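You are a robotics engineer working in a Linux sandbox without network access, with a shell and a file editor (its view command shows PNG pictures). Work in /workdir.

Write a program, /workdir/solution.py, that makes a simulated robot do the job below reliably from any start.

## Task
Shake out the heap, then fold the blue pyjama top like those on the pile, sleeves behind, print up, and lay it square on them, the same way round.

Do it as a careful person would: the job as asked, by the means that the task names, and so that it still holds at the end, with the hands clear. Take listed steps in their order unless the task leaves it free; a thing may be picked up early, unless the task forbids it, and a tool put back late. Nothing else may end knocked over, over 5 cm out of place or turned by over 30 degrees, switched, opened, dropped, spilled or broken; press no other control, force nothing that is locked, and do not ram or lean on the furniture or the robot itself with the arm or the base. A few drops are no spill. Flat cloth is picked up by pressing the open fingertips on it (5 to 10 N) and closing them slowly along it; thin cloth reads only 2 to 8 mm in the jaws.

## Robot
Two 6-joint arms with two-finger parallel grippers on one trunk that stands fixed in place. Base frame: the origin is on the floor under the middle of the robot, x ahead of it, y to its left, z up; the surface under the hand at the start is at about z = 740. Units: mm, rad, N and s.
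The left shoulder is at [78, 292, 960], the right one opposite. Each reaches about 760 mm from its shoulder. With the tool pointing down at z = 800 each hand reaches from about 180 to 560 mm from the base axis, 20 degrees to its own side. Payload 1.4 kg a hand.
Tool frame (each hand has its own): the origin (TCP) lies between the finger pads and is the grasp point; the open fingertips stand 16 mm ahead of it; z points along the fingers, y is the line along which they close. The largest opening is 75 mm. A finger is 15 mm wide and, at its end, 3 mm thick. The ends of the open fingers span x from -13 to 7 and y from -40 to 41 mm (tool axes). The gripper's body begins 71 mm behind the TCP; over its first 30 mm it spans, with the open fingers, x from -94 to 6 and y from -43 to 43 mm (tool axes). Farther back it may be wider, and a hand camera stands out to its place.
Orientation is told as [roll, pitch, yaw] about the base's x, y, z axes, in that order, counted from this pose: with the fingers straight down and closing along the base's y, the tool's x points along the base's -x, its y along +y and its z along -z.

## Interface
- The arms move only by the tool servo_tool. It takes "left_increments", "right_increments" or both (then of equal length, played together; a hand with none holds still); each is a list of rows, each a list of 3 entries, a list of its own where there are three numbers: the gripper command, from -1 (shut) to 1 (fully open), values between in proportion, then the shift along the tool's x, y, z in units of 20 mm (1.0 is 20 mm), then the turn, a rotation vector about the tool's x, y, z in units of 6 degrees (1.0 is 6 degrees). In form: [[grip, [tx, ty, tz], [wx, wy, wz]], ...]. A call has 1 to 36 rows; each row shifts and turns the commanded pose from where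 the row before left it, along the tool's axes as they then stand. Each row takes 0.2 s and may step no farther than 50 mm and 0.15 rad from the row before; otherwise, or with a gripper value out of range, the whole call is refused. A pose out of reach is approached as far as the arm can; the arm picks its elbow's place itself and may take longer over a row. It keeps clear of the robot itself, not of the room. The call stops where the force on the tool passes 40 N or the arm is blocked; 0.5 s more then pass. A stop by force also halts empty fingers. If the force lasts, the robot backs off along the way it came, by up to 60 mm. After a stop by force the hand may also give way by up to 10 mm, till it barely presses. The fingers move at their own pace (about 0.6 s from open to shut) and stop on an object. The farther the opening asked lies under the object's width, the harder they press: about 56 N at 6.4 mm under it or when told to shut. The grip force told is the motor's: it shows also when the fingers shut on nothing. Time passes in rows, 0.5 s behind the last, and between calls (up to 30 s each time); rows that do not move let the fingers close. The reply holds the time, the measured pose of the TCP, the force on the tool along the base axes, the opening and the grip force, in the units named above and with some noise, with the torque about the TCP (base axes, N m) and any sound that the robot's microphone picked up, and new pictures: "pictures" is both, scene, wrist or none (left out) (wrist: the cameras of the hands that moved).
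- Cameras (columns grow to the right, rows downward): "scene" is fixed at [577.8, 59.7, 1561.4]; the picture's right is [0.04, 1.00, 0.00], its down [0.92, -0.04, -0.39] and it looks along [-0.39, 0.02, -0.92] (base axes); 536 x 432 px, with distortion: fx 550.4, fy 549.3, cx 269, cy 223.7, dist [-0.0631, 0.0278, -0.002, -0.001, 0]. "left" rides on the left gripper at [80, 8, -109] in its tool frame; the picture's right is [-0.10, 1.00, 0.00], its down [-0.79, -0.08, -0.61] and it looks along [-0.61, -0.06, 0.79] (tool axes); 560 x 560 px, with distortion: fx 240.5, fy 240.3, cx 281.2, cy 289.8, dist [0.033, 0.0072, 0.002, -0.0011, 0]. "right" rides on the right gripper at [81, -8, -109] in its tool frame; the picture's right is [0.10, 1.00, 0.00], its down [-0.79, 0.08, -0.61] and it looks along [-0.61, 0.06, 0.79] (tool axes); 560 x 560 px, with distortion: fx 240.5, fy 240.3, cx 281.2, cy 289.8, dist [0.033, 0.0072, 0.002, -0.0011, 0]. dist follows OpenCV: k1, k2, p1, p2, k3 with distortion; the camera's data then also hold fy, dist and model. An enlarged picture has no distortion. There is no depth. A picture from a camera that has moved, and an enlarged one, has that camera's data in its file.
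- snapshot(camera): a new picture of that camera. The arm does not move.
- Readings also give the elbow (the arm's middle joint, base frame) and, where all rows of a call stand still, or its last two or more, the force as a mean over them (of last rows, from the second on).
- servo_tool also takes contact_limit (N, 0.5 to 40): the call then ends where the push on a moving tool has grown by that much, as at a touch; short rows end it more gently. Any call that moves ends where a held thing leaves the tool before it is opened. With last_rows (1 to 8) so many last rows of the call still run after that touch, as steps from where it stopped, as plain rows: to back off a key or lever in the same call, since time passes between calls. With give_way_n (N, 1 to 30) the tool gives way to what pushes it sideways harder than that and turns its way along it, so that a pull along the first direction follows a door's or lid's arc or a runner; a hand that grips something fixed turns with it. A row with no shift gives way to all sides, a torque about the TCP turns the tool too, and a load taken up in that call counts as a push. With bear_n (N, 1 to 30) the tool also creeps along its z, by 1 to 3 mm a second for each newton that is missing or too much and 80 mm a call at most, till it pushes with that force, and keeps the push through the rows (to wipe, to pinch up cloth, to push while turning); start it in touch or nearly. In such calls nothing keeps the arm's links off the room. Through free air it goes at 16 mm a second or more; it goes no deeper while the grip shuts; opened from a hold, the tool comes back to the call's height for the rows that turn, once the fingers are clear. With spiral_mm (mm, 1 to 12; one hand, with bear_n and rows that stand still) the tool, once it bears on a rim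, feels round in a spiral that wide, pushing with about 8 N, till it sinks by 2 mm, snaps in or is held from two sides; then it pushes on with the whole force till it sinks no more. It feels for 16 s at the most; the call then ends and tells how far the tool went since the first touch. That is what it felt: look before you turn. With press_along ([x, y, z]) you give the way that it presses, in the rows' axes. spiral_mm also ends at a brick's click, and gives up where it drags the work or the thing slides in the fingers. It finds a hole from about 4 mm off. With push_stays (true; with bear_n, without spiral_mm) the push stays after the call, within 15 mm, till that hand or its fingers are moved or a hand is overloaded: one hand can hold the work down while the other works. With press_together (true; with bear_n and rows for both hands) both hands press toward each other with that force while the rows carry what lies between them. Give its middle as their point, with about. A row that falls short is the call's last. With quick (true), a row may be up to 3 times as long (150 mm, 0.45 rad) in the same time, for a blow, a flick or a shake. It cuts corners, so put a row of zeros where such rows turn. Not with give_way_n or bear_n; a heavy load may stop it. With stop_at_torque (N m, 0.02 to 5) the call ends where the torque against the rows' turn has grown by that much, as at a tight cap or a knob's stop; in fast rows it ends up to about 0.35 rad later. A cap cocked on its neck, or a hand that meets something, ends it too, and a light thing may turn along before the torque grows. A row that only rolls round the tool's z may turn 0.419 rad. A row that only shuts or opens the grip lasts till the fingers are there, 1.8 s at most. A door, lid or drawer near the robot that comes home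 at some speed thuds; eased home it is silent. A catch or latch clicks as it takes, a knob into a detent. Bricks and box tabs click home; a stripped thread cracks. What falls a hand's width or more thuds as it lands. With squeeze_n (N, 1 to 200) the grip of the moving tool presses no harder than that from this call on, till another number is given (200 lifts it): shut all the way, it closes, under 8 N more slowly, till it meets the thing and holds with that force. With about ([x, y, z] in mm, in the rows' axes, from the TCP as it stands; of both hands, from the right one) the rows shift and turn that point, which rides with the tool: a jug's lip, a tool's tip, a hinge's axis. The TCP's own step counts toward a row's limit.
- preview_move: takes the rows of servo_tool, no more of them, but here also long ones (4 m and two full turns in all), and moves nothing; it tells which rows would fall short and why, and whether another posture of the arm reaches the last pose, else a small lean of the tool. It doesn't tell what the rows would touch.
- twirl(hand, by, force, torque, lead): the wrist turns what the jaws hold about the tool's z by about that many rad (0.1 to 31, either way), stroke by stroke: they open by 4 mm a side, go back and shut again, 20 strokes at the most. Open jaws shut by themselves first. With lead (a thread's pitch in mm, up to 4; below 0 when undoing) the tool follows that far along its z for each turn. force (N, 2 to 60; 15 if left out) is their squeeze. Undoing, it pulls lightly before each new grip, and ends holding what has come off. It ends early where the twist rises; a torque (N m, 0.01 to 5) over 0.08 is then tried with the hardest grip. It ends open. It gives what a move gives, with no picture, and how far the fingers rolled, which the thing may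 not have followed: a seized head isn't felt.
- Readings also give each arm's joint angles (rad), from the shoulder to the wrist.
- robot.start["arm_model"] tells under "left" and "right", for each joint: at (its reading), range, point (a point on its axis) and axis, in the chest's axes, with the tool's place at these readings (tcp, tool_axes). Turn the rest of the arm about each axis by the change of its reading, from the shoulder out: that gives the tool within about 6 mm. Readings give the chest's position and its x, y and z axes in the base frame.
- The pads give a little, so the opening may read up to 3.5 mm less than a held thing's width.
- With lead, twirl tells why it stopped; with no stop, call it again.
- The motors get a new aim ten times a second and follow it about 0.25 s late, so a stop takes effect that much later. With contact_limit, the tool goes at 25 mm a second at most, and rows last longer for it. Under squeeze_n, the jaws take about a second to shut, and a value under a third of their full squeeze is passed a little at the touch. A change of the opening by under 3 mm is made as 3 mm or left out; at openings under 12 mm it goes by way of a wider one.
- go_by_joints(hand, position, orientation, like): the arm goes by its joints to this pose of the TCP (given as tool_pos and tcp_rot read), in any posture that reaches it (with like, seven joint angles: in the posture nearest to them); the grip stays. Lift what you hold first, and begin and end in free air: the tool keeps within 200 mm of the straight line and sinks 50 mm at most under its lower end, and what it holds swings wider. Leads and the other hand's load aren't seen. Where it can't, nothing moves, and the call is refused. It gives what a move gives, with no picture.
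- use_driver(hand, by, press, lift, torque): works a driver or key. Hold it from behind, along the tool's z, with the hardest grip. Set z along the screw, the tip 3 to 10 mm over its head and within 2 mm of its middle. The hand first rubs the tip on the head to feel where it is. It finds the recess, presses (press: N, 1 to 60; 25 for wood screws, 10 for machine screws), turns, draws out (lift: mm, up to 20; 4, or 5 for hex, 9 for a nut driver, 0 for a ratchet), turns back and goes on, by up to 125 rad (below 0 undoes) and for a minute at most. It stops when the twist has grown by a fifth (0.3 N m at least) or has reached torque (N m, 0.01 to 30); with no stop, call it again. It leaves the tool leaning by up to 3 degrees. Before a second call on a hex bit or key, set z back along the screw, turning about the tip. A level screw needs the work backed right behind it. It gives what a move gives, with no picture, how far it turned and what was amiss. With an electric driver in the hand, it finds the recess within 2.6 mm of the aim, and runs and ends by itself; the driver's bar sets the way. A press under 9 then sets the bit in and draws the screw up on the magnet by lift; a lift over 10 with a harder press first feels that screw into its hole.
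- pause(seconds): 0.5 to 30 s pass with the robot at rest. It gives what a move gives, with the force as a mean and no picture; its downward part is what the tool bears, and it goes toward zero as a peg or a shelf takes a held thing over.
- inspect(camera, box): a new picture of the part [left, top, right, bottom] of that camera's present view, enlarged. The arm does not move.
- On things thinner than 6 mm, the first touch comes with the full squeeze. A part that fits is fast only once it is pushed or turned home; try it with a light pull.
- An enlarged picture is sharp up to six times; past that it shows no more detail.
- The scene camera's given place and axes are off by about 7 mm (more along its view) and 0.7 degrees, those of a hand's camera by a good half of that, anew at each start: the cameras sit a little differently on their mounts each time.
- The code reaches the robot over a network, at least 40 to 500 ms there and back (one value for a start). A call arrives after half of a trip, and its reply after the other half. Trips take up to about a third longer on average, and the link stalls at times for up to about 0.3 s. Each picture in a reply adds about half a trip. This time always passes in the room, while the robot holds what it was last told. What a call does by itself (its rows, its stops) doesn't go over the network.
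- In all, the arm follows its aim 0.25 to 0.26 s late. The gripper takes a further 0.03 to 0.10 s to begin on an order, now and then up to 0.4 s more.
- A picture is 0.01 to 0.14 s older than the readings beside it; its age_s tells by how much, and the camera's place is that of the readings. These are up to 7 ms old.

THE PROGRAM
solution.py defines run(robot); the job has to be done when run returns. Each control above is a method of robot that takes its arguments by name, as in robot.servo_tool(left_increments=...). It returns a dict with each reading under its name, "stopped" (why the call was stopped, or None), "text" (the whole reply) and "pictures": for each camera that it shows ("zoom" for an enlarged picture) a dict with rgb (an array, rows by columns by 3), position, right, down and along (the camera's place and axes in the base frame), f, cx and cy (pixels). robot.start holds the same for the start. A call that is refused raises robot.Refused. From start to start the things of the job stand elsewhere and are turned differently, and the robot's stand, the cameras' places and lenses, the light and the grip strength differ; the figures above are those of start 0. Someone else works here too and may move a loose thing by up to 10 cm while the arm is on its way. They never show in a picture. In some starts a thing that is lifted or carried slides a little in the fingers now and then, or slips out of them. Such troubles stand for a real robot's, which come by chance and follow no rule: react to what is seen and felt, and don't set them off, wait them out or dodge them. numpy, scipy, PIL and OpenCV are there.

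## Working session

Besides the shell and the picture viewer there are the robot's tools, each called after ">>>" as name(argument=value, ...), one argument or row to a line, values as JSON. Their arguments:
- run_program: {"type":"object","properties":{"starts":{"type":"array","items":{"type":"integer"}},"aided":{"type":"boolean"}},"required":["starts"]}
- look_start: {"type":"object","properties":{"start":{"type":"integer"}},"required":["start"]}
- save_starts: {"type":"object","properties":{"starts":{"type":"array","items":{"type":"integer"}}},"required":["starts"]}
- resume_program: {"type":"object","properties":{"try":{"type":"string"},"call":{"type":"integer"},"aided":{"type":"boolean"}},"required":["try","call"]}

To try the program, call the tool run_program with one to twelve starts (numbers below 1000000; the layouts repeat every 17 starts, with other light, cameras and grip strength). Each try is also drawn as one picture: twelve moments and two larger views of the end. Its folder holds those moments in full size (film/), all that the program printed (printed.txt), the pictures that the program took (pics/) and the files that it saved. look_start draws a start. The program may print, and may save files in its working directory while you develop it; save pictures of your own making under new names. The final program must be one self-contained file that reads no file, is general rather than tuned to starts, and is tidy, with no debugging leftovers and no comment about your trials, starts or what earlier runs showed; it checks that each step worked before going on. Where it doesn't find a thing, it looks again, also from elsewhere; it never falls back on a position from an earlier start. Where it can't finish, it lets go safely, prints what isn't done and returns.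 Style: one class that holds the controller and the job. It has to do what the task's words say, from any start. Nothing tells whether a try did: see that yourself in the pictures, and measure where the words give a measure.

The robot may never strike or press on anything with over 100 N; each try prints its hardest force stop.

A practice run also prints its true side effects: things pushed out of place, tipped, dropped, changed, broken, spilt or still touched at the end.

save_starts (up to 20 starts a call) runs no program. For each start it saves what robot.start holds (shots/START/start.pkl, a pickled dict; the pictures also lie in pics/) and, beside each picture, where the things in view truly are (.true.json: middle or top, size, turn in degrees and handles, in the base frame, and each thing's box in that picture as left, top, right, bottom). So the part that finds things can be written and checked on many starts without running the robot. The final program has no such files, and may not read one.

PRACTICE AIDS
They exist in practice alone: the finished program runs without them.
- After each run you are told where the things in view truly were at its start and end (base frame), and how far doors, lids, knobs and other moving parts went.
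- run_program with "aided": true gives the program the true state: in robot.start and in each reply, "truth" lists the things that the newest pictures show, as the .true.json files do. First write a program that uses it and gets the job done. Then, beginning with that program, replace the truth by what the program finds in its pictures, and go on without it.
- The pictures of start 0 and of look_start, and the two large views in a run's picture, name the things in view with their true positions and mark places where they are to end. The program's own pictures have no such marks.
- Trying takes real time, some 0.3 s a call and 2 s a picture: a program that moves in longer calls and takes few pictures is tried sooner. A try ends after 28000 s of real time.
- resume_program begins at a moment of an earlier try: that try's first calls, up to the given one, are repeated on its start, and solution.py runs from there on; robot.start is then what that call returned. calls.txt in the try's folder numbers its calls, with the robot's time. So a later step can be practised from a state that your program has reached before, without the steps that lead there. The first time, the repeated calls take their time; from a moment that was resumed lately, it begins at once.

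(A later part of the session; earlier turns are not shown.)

>>> run_program(
  starts=[3,5,11,14,15,20,22,28,8,13,4,6],
  aided=true,
)

```text
start 3: the program crashed; ended at 131 s after 49 calls; force stops 0; side effects: pyjama pile was pushed out of place; picture: runs/020_start3/film.png
truly, at the start (base frame, mm): blue pyjama top middle [360.0, 139.0, 771.0], its own corners (two of the hem, then the upper outer ends) [[291.0, 101.0, 741.0], [354.0, 139.0, 742.0], [447.0, 66.0, 741.0], [280.0, 186.0, 741.0]], the middle of its top edge [447.0, 151.0, 745.0], 21% lying open
truly, at the end (base frame, mm): blue pyjama top middle [502.0, 65.0, 754.0], its own corners (two of the hem, then the upper outer ends) [[459.0, 148.0, 751.0], [349.0, 72.0, 742.0], [593.0, 9.0, 755.0], [521.0, 7.0, 741.0]], the middle of its top edge [663.0, -14.0, 755.0], 37% lying open; folded orange pyjama top middle [437.0, -204.0, 771.0], turned -107.0 degrees; folded green pyjama top middle [435.0, -202.0, 750.0], turned -109.0 degrees
Traceback (most recent call last):
  File "solution.py", line 889, in run
    s.log('strip', 'top', top, 'end', P[:, 0].max(), 'widths', [(round(P[abs(P[:, 0] - b) < 4, 1].min()), round(P[abs(P[:, 0] - b) < 4, 1].max())) for b in top + np.arange(50, 400, 60)])
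                                                                       ~~~~~~~~~~~~~~~~~~~~~~~~~~~~~~^^
ValueError: zero-size array to reduction operation minimum which has no identity

start 5: the program crashed; ended at 139 s after 50 calls; force stops 0; side effects: pyjama pile was pushed out of place; picture: runs/020_start5/film.png
truly, at the start (base frame, mm): blue pyjama top middle [436.0, 78.0, 771.0], its own corners (two of the hem, then the upper outer ends) [[358.0, 70.0, 741.0], [431.0, 80.0, 742.0], [488.0, -23.0, 741.0], [381.0, 153.0, 741.0]], the middle of its top edge [521.0, 55.0, 745.0], 20% lying open
truly, at the end (base frame, mm): blue pyjama top middle [519.0, 48.0, 752.0], its own corners (two of the hem, then the upper outer ends) [[471.0, 147.0, 741.0], [374.0, 75.0, 756.0], [599.0, 22.0, 760.0], [563.0, -61.0, 744.0]], the middle of its top edge [605.0, -15.0, 756.0], 39% lying open; folded orange pyjama top middle [447.0, -217.0, 771.0], turned -94.0 degrees; folded green pyjama top middle [445.0, -219.0, 750.0], turned -97.0 degrees
Traceback (most recent call last):
  File "solution.py", line 889, in run
    s.log('strip', 'top', top, 'end', P[:, 0].max(), 'widths', [(round(P[abs(P[:, 0] - b) < 4, 1].min()), round(P[abs(P[:, 0] - b) < 4, 1].max())) for b in top + np.arange(50, 400, 60)])
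                                                                       ~~~~~~~~~~~~~~~~~~~~~~~~~~~~~~^^
ValueError: zero-size array to reduction operation minimum which has no identity

start 11: the program crashed; ended at 121 s after 49 calls; force stops 0; side effects: pyjama pile was pushed out of place; picture: runs/020_start11/film.png
truly, at the start (base frame, mm): blue pyjama top middle [452.0, 57.0, 771.0], its own corners (two of the hem, then the upper outer ends) [[374.0, 61.0, 741.0], [447.0, 60.0, 742.0], [489.0, -50.0, 741.0], [409.0, 140.0, 741.0]], the middle of its top edge [533.0, 22.0, 745.0], 21% lying open
truly, at the end (base frame, mm): blue pyjama top middle [496.0, 72.0, 755.0], its own corners (two of the hem, then the upper outer ends) [[463.0, 161.0, 742.0], [363.0, 82.0, 749.0], [594.0, 50.0, 755.0], [515.0, -7.0, 750.0]], the middle of its top edge [623.0, -35.0, 746.0], 35% lying open; folded orange pyjama top middle [440.0, -219.0, 771.0], turned -75.0 degrees; folded green pyjama top middle [438.0, -210.0, 750.0], turned -78.0 degrees
Traceback (most recent call last):
  File "solution.py", line 889, in run
    s.log('strip', 'top', top, 'end', P[:, 0].max(), 'widths', [(round(P[abs(P[:, 0] - b) < 4, 1].min()), round(P[abs(P[:, 0] - b) < 4, 1].max())) for b in top + np.arange(50, 400, 60)])
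                                                                       ~~~~~~~~~~~~~~~~~~~~~~~~~~~~~~^^
ValueError: zero-size array to reduction operation minimum which has no identity

start 14: the program ran to its end; ended at 163 s after 60 calls; force stops 0; side effects: pyjama pile was pushed out of place; picture: runs/020_start14/film.png
truly, at the start (base frame, mm): blue pyjama top middle [373.0, 100.0, 771.0], its own corners (two of the hem, then the upper outer ends) [[295.0, 90.0, 741.0], [367.0, 102.0, 742.0], [428.0, 1.0, 741.0], [315.0, 173.0, 741.0]], the middle of its top edge [459.0, 79.0, 745.0], 20% lying open
truly, at the end (base frame, mm): blue pyjama top middle [442.0, -212.0, 793.0], its own corners (two of the hem, then the upper outer ends) [[496.0, -117.0, 765.0], [444.0, -307.0, 783.0], [473.0, -218.0, 801.0], [557.0, -193.0, 759.0]], the middle of its top edge [525.0, -303.0, 769.0], 33% lying open; folded orange pyjama top middle [428.0, -215.0, 771.0], turned -111.0 degrees; folded green pyjama top middle [426.0, -209.0, 750.0], turned -114.0 degrees

start 15: the program crashed; ended at 126 s after 48 calls; force stops 0; side effects: pyjama pile was pushed out of place; picture: runs/020_start15/film.png
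truly, at the start (base frame, mm): blue pyjama top middle [399.0, 142.0, 771.0], its own corners (two of the hem, then the upper outer ends) [[324.0, 163.0, 741.0], [395.0, 146.0, 742.0], [411.0, 29.0, 741.0], [375.0, 232.0, 741.0]], the middle of its top edge [470.0, 90.0, 745.0], 20% lying open
truly, at the end (base frame, mm): blue pyjama top middle [526.0, 66.0, 752.0], its own corners (two of the hem, then the upper outer ends) [[521.0, 145.0, 750.0], [353.0, 90.0, 742.0], [621.0, 42.0, 749.0], [557.0, -26.0, 741.0]], the middle of its top edge [658.0, -45.0, 742.0], 38% lying open; folded orange pyjama top middle [441.0, -219.0, 771.0], turned -95.0 degrees; folded green pyjama top middle [440.0, -220.0, 750.0], turned -97.0 degrees
Traceback (most recent call last):
  File "solution.py", line 889, in run
    s.log('strip', 'top', top, 'end', P[:, 0].max(), 'widths', [(round(P[abs(P[:, 0] - b) < 4, 1].min()), round(P[abs(P[:, 0] - b) < 4, 1].max())) for b in top + np.arange(50, 400, 60)])
                                                                       ~~~~~~~~~~~~~~~~~~~~~~~~~~~~~~^^
ValueError: zero-size array to reduction operation minimum which has no identity

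start 20: the program ran to its end; ended at 125 s after 53 calls; force stops 0; side effects: pyjama pile was pushed out of place; pyjama top is still touched; picture: runs/020_start20/film.png
truly, at the start (base frame, mm): blue pyjama top middle [360.0, 139.0, 771.0], its own corners (two of the hem, then the upper outer ends) [[291.0, 101.0, 741.0], [354.0, 139.0, 742.0], [447.0, 66.0, 741.0], [280.0, 186.0, 741.0]], the middle of its top edge [447.0, 151.0, 745.0], 21% lying open
truly, at the end (base frame, mm): blue pyjama top middle [493.0, 62.0, 752.0], its own corners (two of the hem, then the upper outer ends) [[438.0, 138.0, 759.0], [369.0, 70.0, 743.0], [580.0, 46.0, 747.0], [534.0, -29.0, 741.0]], the middle of its top edge [625.0, -41.0, 754.0], 36% lying open; folded green pyjama top middle [433.0, -205.0, 750.0], turned -109.0 degrees; folded orange pyjama top middle [437.0, -205.0, 771.0], turned -106.0 degrees

start 22: the program crashed; ended at 146 s after 49 calls; force stops 0; side effects: pyjama pile was pushed out of place; picture: runs/020_start22/film.png
truly, at the start (base frame, mm): blue pyjama top middle [436.0, 78.0, 771.0], its own corners (two of the hem, then the upper outer ends) [[358.0, 70.0, 741.0], [431.0, 80.0, 742.0], [488.0, -23.0, 741.0], [381.0, 153.0, 741.0]], the middle of its top edge [521.0, 55.0, 745.0], 20% lying open
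truly, at the end (base frame, mm): blue pyjama top middle [506.0, 55.0, 754.0], its own corners (two of the hem, then the upper outer ends) [[466.0, 124.0, 744.0], [357.0, 71.0, 749.0], [611.0, 24.0, 752.0], [538.0, -28.0, 745.0]], the middle of its top edge [652.0, -39.0, 750.0], 37% lying open; folded orange pyjama top middle [446.0, -216.0, 771.0], turned -95.0 degrees; folded green pyjama top middle [444.0, -218.0, 750.0], turned -97.0 degrees
Traceback (most recent call last):
  File "solution.py", line 889, in run
    s.log('strip', 'top', top, 'end', P[:, 0].max(), 'widths', [(round(P[abs(P[:, 0] - b) < 4, 1].min()), round(P[abs(P[:, 0] - b) < 4, 1].max())) for b in top + np.arange(50, 400, 60)])
                                                                       ~~~~~~~~~~~~~~~~~~~~~~~~~~~~~~^^
ValueError: zero-size array to reduction operation minimum which has no identity

start 28: the program crashed; ended at 117 s after 49 calls; force stops 0; side effects: pyjama pile was pushed out of place; picture: runs/020_start28/film.png
truly, at the start (base frame, mm): blue pyjama top middle [452.0, 57.0, 771.0], its own corners (two of the hem, then the upper outer ends) [[374.0, 61.0, 741.0], [447.0, 60.0, 742.0], [489.0, -50.0, 741.0], [409.0, 140.0, 741.0]], the middle of its top edge [533.0, 22.0, 745.0], 21% lying open
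truly, at the end (base frame, mm): blue pyjama top middle [516.0, 62.0, 759.0], its own corners (two of the hem, then the upper outer ends) [[492.0, 145.0, 741.0], [421.0, 98.0, 748.0], [591.0, 25.0, 760.0], [588.0, -26.0, 741.0]], the middle of its top edge [603.0, -22.0, 755.0], 29% lying open; folded orange pyjama top middle [436.0, -220.0, 771.0], turned -74.0 degrees; folded green pyjama top middle [426.0, -223.0, 750.0], turned -76.0 degrees
Traceback (most recent call last):
  File "solution.py", line 889, in run
    s.log('strip', 'top', top, 'end', P[:, 0].max(), 'widths', [(round(P[abs(P[:, 0] - b) < 4, 1].min()), round(P[abs(P[:, 0] - b) < 4, 1].max())) for b in top + np.arange(50, 400, 60)])
                                                                       ~~~~~~~~~~~~~~~~~~~~~~~~~~~~~~^^
ValueError: zero-size array to reduction operation minimum which has no identity

start 8: the program crashed; ended at 123 s after 50 calls; force stops 0; side effects: pyjama pile was pushed out of place; picture: runs/020_start8/film.png
truly, at the start (base frame, mm): blue pyjama top middle [493.0, 34.0, 771.0], its own corners (two of the hem, then the upper outer ends) [[421.0, 4.0, 741.0], [488.0, 35.0, 742.0], [572.0, -48.0, 741.0], [419.0, 90.0, 741.0]], the middle of its top edge [582.0, 36.0, 745.0], 21% lying open
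truly, at the end (base frame, mm): blue pyjama top middle [504.0, 68.0, 756.0], its own corners (two of the hem, then the upper outer ends) [[470.0, 138.0, 746.0], [413.0, 66.0, 742.0], [596.0, 44.0, 757.0], [541.0, 12.0, 741.0]], the middle of its top edge [641.0, -29.0, 744.0], 34% lying open; folded orange pyjama top middle [440.0, -219.0, 771.0], turned -72.0 degrees; folded green pyjama top middle [429.0, -228.0, 750.0], turned -74.0 degrees
Traceback (most recent call last):
  File "solution.py", line 889, in run
    s.log('strip', 'top', top, 'end', P[:, 0].max(), 'widths', [(round(P[abs(P[:, 0] - b) < 4, 1].min()), round(P[abs(P[:, 0] - b) < 4, 1].max())) for b in top + np.arange(50, 400, 60)])
                                                                       ~~~~~~~~~~~~~~~~~~~~~~~~~~~~~~^^
ValueError: zero-size array to reduction operation minimum which has no identity

start 13: the program ran to its end; ended at 167 s after 61 calls; force stops 0; side effects: pyjama pile was pushed out of place; picture: runs/020_start13/film.png
truly, at the start (base frame, mm): blue pyjama top middle [455.0, 94.0, 771.0], its own corners (two of the hem, then the upper outer ends) [[377.0, 92.0, 741.0], [450.0, 96.0, 742.0], [499.0, -11.0, 741.0], [407.0, 173.0, 741.0]], the middle of its top edge [538.0, 63.0, 745.0], 21% lying open
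truly, at the end (base frame, mm): blue pyjama top middle [435.0, -212.0, 797.0], its own corners (two of the hem, then the upper outer ends) [[475.0, -126.0, 789.0], [512.0, -269.0, 783.0], [464.0, -199.0, 786.0], [517.0, -171.0, 788.0]], the middle of its top edge [554.0, -220.0, 779.0], 31% lying open; folded orange pyjama top middle [435.0, -221.0, 771.0], turned -78.0 degrees; folded green pyjama top middle [434.0, -213.0, 750.0], turned -80.0 degrees

start 4: the program crashed; ended at 120 s after 49 calls; force stops 0; side effects: pyjama pile was pushed out of place; picture: runs/020_start4/film.png
truly, at the start (base frame, mm): blue pyjama top middle [475.0, 56.0, 771.0], its own corners (two of the hem, then the upper outer ends) [[398.0, 42.0, 741.0], [470.0, 58.0, 742.0], [536.0, -40.0, 741.0], [414.0, 126.0, 741.0]], the middle of its top edge [562.0, 40.0, 745.0], 21% lying open
truly, at the end (base frame, mm): blue pyjama top middle [502.0, 65.0, 755.0], its own corners (two of the hem, then the upper outer ends) [[457.0, 169.0, 742.0], [362.0, 74.0, 746.0], [583.0, 35.0, 754.0], [539.0, -66.0, 741.0]], the middle of its top edge [623.0, -42.0, 750.0], 34% lying open; folded orange pyjama top middle [440.0, -202.0, 771.0], turned -103.0 degrees; folded green pyjama top middle [438.0, -202.0, 750.0], turned -105.0 degrees
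Traceback (most recent call last):
  File "solution.py", line 889, in run
    s.log('strip', 'top', top, 'end', P[:, 0].max(), 'widths', [(round(P[abs(P[:, 0] - b) < 4, 1].min()), round(P[abs(P[:, 0] - b) < 4, 1].max())) for b in top + np.arange(50, 400, 60)])
                                                                       ~~~~~~~~~~~~~~~~~~~~~~~~~~~~~~^^
ValueError: zero-size array to reduction operation minimum which has no identity

start 6: the program ran to its end; ended at 128 s after 53 calls; force stops 0; side effects: pyjama pile was pushed out of place; pyjama top is still touched; picture: runs/020_start6/film.png
truly, at the start (base frame, mm): blue pyjama top middle [521.0, 175.0, 771.0], its own corners (two of the hem, then the upper outer ends) [[443.0, 182.0, 741.0], [516.0, 178.0, 742.0], [553.0, 66.0, 741.0], [481.0, 259.0, 741.0]], the middle of its top edge [600.0, 136.0, 745.0], 21% lying open
truly, at the end (base frame, mm): blue pyjama top middle [515.0, 59.0, 752.0], its own corners (two of the hem, then the upper outer ends) [[495.0, 207.0, 742.0], [346.0, 66.0, 749.0], [600.0, 34.0, 747.0], [551.0, -43.0, 743.0]], the middle of its top edge [609.0, -32.0, 752.0], 40% lying open; folded green pyjama top middle [440.0, -213.0, 750.0], turned -90.0 degrees; folded orange pyjama top middle [441.0, -216.0, 771.0], turned -88.0 degrees
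```

```bash
cd /workdir; export OMP_NUM_THREADS=1; python3 dev/st.py 020 '*' 'flat,strip:0' 2.0 6; for s in 3 5 11 14 15 20 22 28 8 13 4 6; do echo "== $s"; grep -E "\['|SCORE|^line \{|^strip" runs/020_start$s/log.txt | cut -c1-200; done
```

```text
== 3
line {'right': np.float64(104.72020273128683), 'left': np.float64(389.4109046312144)}
== 5
line {'right': np.float64(115.0216731873472), 'left': np.float64(397.15371657467034)}
== 11
line {'right': np.float64(114.34092450827514), 'left': np.float64(400.7072761987253)}
== 14
line {'right': np.float64(97.52512189095782), 'left': np.float64(392.93624393297415)}
strip top 15.195769806413633 end 381.2208858080304 widths [(-74, 69), (-78, 84), (-90, 86), (-85, 82), (-83, 70), (-45, 93)]
SCORE corners [[111, -96], [118, 128], [-88, 92], [-101, -73]] neck [122. -47.] top 824.0 own [[28, 116], [48, -80], [43, 13], [113, 67]]
== 15
line {'right': np.float64(117.75453728156683), 'left': np.float64(401.77487222638894)}
== 20
line {'right': np.float64(90.42332279937975), 'left': np.float64(390.43749241344614)}
strip top 36.51233505963929 end 383.5894896939272 widths [(-72, 77), (-79, 77), (-63, 75), (-80, 74), (-80, 80), (53, 57)]
== 22
line {'right': np.float64(93.3806237394766), 'left': np.float64(384.9505996452889)}
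== 28
line {'right': np.float64(125.90322970886557), 'left': np.float64(397.95369766517337)}
== 8
line {'right': np.float64(104.17162522585426), 'left': np.float64(377.6546548889841)}
== 13
line {'right': np.float64(103.46093278143944), 'left': np.float64(395.3381255860289)}
strip top 14.393089372826037 end 385.4221056473932 widths [(-73, 75), (-82, 82), (-84, 86), (-91, 85), (-95, 85), (-64, 102)]
SCORE corners [[-98, -89], [71, -110], [102, 112], [-95, 96]] neck [117. -24.] top 827.0 own [[59, 85], [65, -63], [33, 15], [91, 32]]
== 4
line {'right': np.float64(75.72368623567739), 'left': np.float64(376.3480770014056)}
== 6
line {'right': np.float64(113.85641831769505), 'left': np.float64(380.0005883193409)}
strip top 27.024760752383425 end 375.23354619275943 widths [(-78, 82), (-86, 87), (-91, 81), (-82, 84), (-103, 89), (30, 68)]
```

View /workdir/tmp/a.png

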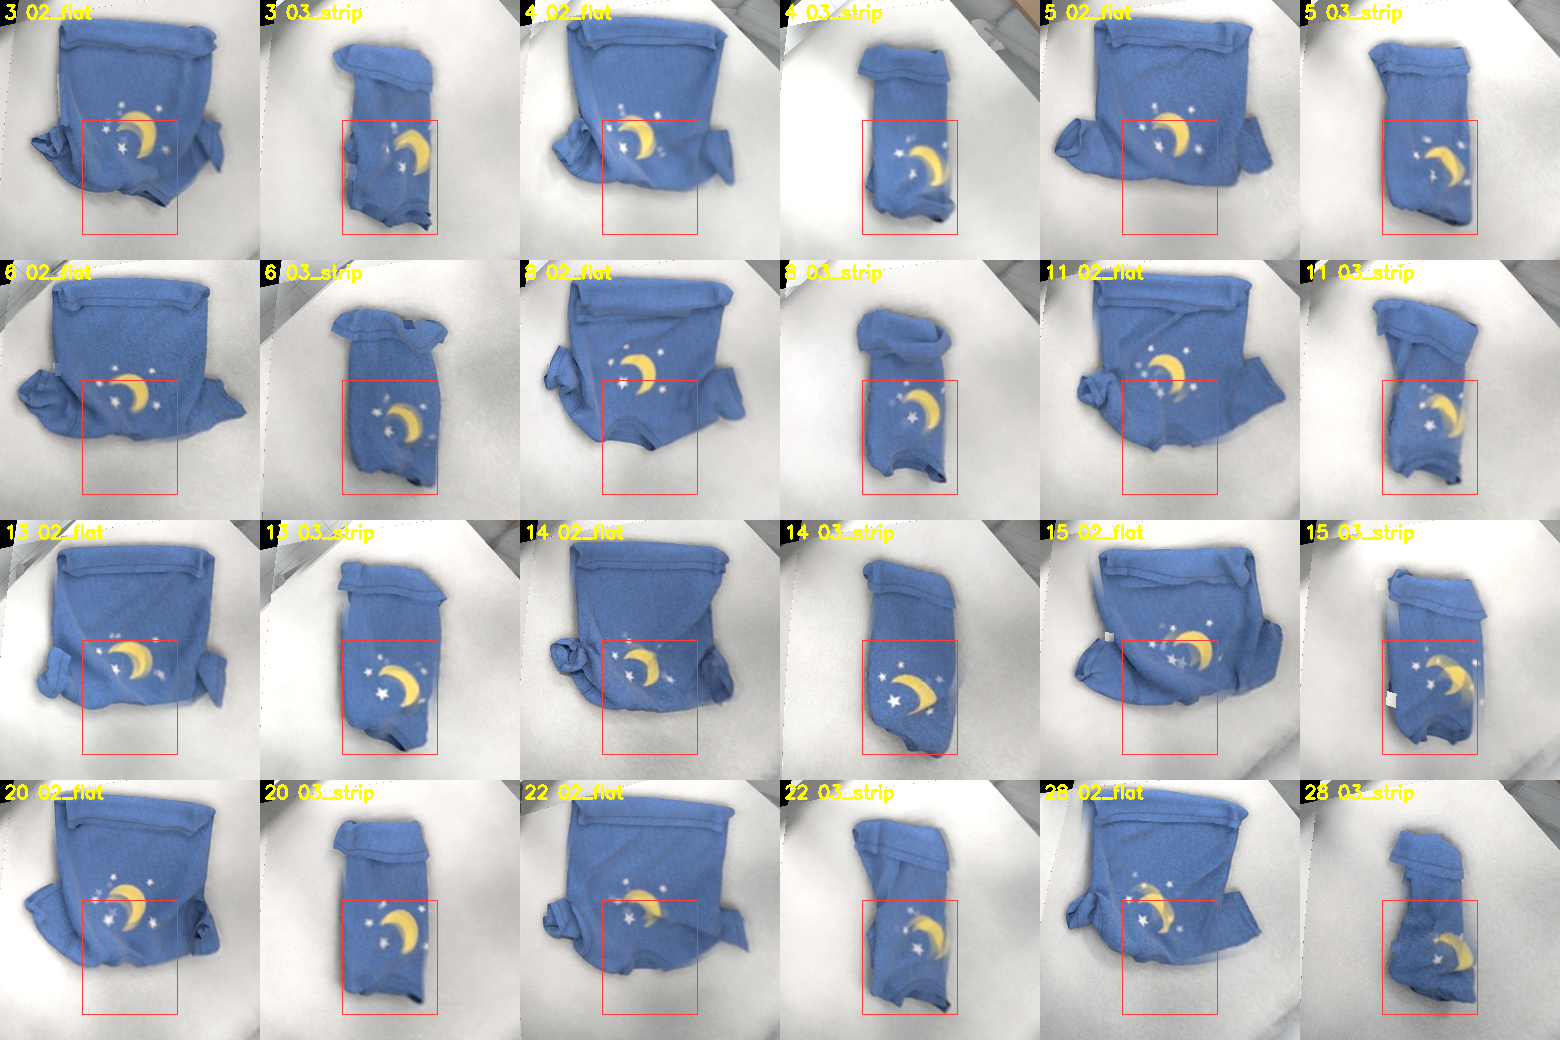

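```bash
cd /workdir; export OMP_NUM_THREADS=1
python3 dev/st.py 020 '13,14' 'strip:1,pile,end' 1.3 3; grep -E "^held|^mid|shift" runs/020_start{20,6}/log.txt | tail -24 | cut -c1-200
```

```text
runs/020_start20/log.txt:held {'left': array([-8. ,  6.8]), 'right': array([-2.6, -3. ])}
runs/020_start20/log.txt:shift left [ 3. 11.] [ 2.4 11.1] 0.98
runs/020_start20/log.txt:shift right [  6. -10.] [  3.9 -10.3] 0.96
runs/020_start20/log.txt:held {'left': array([ 2.4, 11.1]), 'right': array([  3.9, -10.3])}
runs/020_start20/log.txt:shift left [-10.   4.] [-7.5  0.5] 0.98
runs/020_start20/log.txt:shift right [ -3. -13.] [ -5.  -11.6] 0.97
runs/020_start20/log.txt:held {'left': array([-7.5,  0.5]), 'right': array([ -5. , -11.6])}
runs/020_start20/log.txt:mid tilt/closing {'left': [(28, -34)], 'right': [(21, 139)]} gap 44
runs/020_start20/log.txt:shift left [5. 4.] [2.6 1. ] 0.99
runs/020_start20/log.txt:shift right [-3. -5.] [-1.  -2.4] 0.97
runs/020_start20/log.txt:held {'right': array([-1. , -2.4])} 43.90318824008338
runs/020_start6/log.txt:shift left [-4.  3.] [-4.1  2.9] 0.96
runs/020_start6/log.txt:shift right [-2.  6.] [-2.3  1.9] 1.0
runs/020_start6/log.txt:held {'left': array([-4.1,  2.9]), 'right': array([-2.3,  1.9])}
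runs/020_start6/log.txt:shift left [6. 0.] [3.  0.8] 0.96
runs/020_start6/log.txt:shift right [5. 0.] [ 2.5 -0.5] 0.97
runs/020_start6/log.txt:held {'left': array([3. , 0.8]), 'right': array([ 2.5, -0.5])}
runs/020_start6/log.txt:shift left [-5. -4.] [-5.2 -3.7] 0.98
runs/020_start6/log.txt:shift right [ 7. -2.] [ 5.2 -0.5] 0.98
runs/020_start6/log.txt:held {'left': array([-5.2, -3.7]), 'right': array([ 5.2, -0.5])}
runs/020_start6/log.txt:mid tilt/closing {'left': [(17, -36)], 'right': [(23, 139)]} gap 45
runs/020_start6/log.txt:shift left [0. 0.] [0. 0.] 1.0
runs/020_start6/log.txt:shift right [-1.  0.] [-0.8  0.3] 0.97
runs/020_start6/log.txt:held {'right': array([-0.8,  0.3])} 44.617103039848445
```

View /workdir/tmp/a.png

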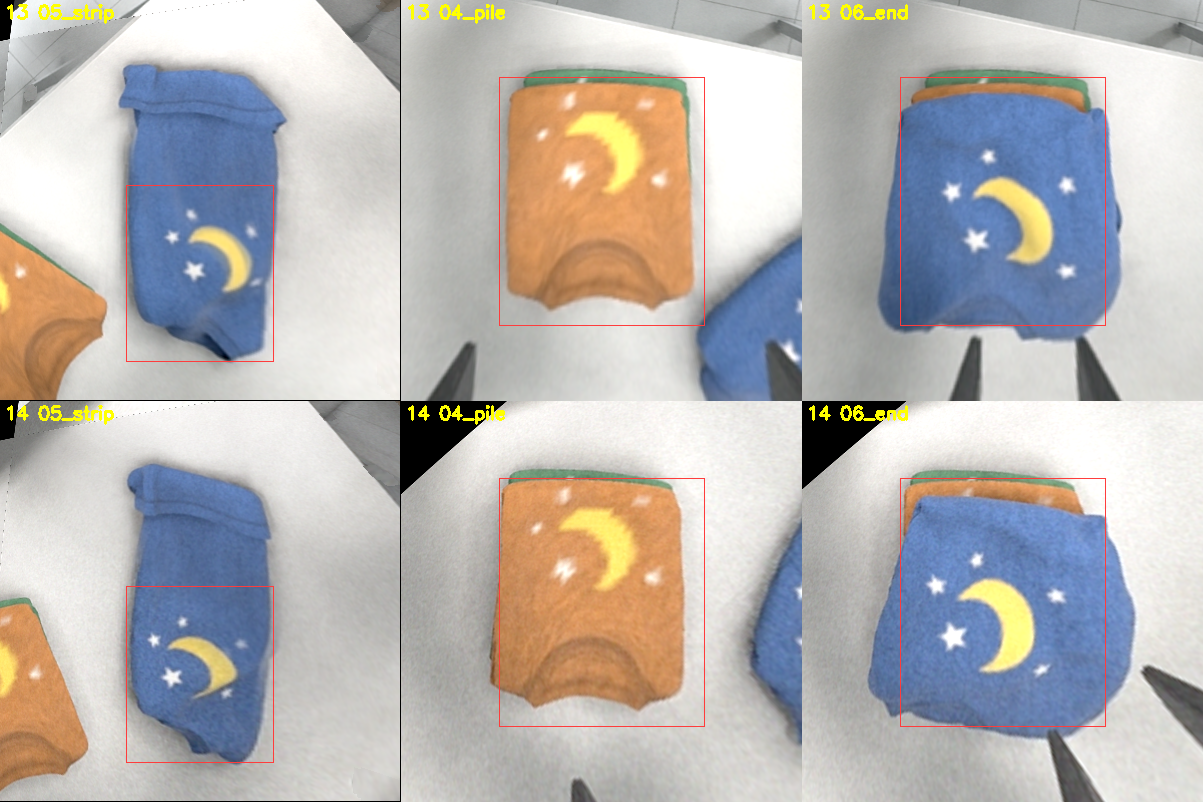

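```bash
cd /workdir; grep -h "   T " runs/020_start13/log.txt | cut -c1-420; grep -h "   T " runs/019_start22/log.txt | head -3 | cut -c1-420; for s in 13 14 20 6; do grep -B3 -E "^held" runs/020_start$s/log.txt | grep "^t " | tail -2 | cut -c1-150; done
```

```text
   T {'name': 'blue pyjama top', 'centre': [396.0, 3.0, 748.0], 'corners': [[573.0, -166.0, 742.0], [586.0, 146.0, 742.0], [308.0, 237.0, 751.0], [312.0, -188.0, 744.0]], 'top_z': 773.0, 'own_corners': [[586.0, 146.0, 742.0], [573.0, -166.0, 742.0], [348.0, -215.0, 746.0], [331.0, 223.0, 752.0]], 'lies_open': 0.64, 'neck': [409.0, 2.0, 746.0]}
   T {'name': 'blue pyjama top', 'centre': [496.0, 53.0, 750.0], 'corners': [[448.0, -157.0, 756.0], [711.0, 73.0, 759.0], [498.0, 273.0, 757.0], [275.0, 70.0, 762.0]], 'top_z': 775.0, 'own_corners': [[509.0, 230.0, 755.0], [311.0, 51.0, 748.0], [468.0, -150.0, 754.0], [699.0, 72.0, 759.0]], 'lies_open': 0.67, 'neck': [561.0, -29.0, 742.0]}
   T {'name': 'blue pyjama top', 'centre': [509.0, 57.0, 753.0], 'corners': [[560.0, -93.0, 756.0], [693.0, -3.0, 744.0], [464.0, 219.0, 770.0], [304.0, 109.0, 744.0]], 'top_z': 785.0, 'own_corners': [[480.0, 151.0, 742.0], [336.0, 83.0, 753.0], [583.0, 40.0, 754.0], [567.0, -53.0, 741.0]], 'lies_open': 0.43, 'neck': [621.0, -72.0, 746.0]}
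   T {'name': 'blue pyjama top', 'centre': [509.0, 57.0, 753.0], 'corners': [[560.0, -93.0, 756.0], [693.0, -3.0, 744.0], [464.0, 219.0, 770.0], [304.0, 109.0, 744.0]], 'top_z': 785.0, 'own_corners': [[480.0, 151.0, 742.0], [336.0, 83.0, 753.0], [583.0, 40.0, 754.0], [567.0, -53.0, 741.0]], 'lies_open': 0.43, 'neck': [621.0, -72.0, 746.0]}
   T {'name': 'folded orange pyjama top', 'centre': [435.0, -221.0, 771.0], 'size': [189.0, 229.0, 21.0], 'yaw': -78.0, 'tilt': 0, 'foot_top_z': [761.0, 782.0]}
   T {'name': 'folded green pyjama top', 'centre': [434.0, -213.0, 750.0], 'size': [189.0, 229.0, 21.0], 'yaw': -80.0, 'tilt': 0, 'foot_top_z': [738.0, 762.0]}
   T {'name': 'blue pyjama top', 'centre': [509.0, 57.0, 753.0], 'corners': [[560.0, -93.0, 756.0], [693.0, -3.0, 744.0], [464.0, 219.0, 770.0], [304.0, 109.0, 744.0]], 'top_z': 785.0, 'own_corners': [[480.0, 151.0, 742.0], [336.0, 83.0, 753.0], [583.0, 40.0, 754.0], [567.0, -53.0, 741.0]], 'lies_open': 0.43, 'neck': [621.0, -72.0, 746.0]}
   T {'name': 'blue pyjama top', 'centre': [435.0, -212.0, 797.0], 'corners': [[358.0, -328.0, 798.0], [527.0, -314.0, 799.0], [511.0, -90.0, 751.0], [322.0, -147.0, 792.0]], 'top_z': 827.0, 'own_corners': [[475.0, -126.0, 789.0], [512.0, -269.0, 783.0], [464.0, -199.0, 786.0], [517.0, -171.0, 788.0]], 'lies_open': 0.31, 'neck': [554.0, -220.0, 779.0]}
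   T {'name': 'folded orange pyjama top', 'centre': [435.0, -221.0, 771.0], 'size': [189.0, 229.0, 21.0], 'yaw': -78.0, 'tilt': 0, 'foot_top_z': [761.0, 782.0]}
   T {'name': 'blue pyjama top', 'centre': [412.0, -47.0, 748.0], 'corners': [[324.0, -263.0, 746.0], [591.0, -203.0, 744.0], [591.0, 111.0, 742.0], [338.0, 181.0, 748.0]], 'top_z': 774.0, 'own_corners': [[591.0, 111.0, 742.0], [591.0, -203.0, 744.0], [344.0, -260.0, 745.0], [349.0, 174.0, 754.0]], 'lies_open': 0.65, 'neck': [429.0, -47.0, 746.0]}
   T {'name': 'blue pyjama top', 'centre': [450.0, -22.0, 746.0], 'corners': [[666.0, -164.0, 747.0], [678.0, 115.0, 742.0], [313.0, 156.0, 753.0], [321.0, -191.0, 767.0]], 'top_z': 775.0, 'own_corners': [[678.0, 115.0, 742.0], [661.0, -154.0, 742.0], [364.0, -164.0, 741.0], [370.0, 139.0, 748.0]], 'lies_open': 0.88, 'neck': [255.0, -23.0, 742.0]}
   T {'name': 'blue pyjama top', 'centre': [457.0, -40.0, 748.0], 'corners': [[666.0, -166.0, 749.0], [685.0, 37.0, 743.0], [287.0, 73.0, 751.0], [299.0, -160.0, 754.0]], 'top_z': 779.0, 'own_corners': [[675.0, 14.0, 757.0], [662.0, -158.0, 742.0], [365.0, -163.0, 741.0], [407.0, 67.0, 751.0]], 'lies_open': 0.69, 'neck': [261.0, -13.0, 743.0]}
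t 138.6 real 583  | l [552 155 751] e[ 3 -2 12] F[ 0 -1  1] g70.1 | r [430  25 751] e[ 3 -1 11] F[1 1 2] g69.9
t 144.9 real 617  | l [552 155 741] e[ 2 -1 16] F[-7  2  4] g4.2 | r [430  25 741] e[ 7  7 17] F[-1  0  4] g4.8
t 134.6 real 551  | l [545 151 751] e[ 1 -2 11] F[ 1 -1  2] g45.2 | r [429  34 751] e[ 6 -1 12] F[ 0 -2  3] g44.9
t 140.6 real 581  | l [545 151 740] e[ 2 -3 20] F[-4  0  6] g3.5 | r [429  34 742] e[12  6 20] F[-2 -2  6] g4.7
t 122.7 real 547  | l [523 162 751] e[4 0 9] F[1 0 2] g45.0 | r [413  30 751] e[3 0 8] F[ 0 -1  2] g44.6
t 125.0 real 560  | l [523 162 740] e[ 4 -1 17] F[-1  0  5] g0.0 | r [413  30 740] e[ 7  7 17] F[-3 -3  4] g2.2
t 121.5 real 527  | l [541 166 751] e[ 2 -2 10] F[ 0 -1  2] g59.5 | r [420  28 751] e[4 1 9] F[-1 -1  1] g59.8
t 127.5 real 555  | l [541 166 740] e[ 0  0 16] F[-1  0  5] g0.7 | r [420  28 740] e[ 3  6 18] F[-1 -1  7] g1.2
```

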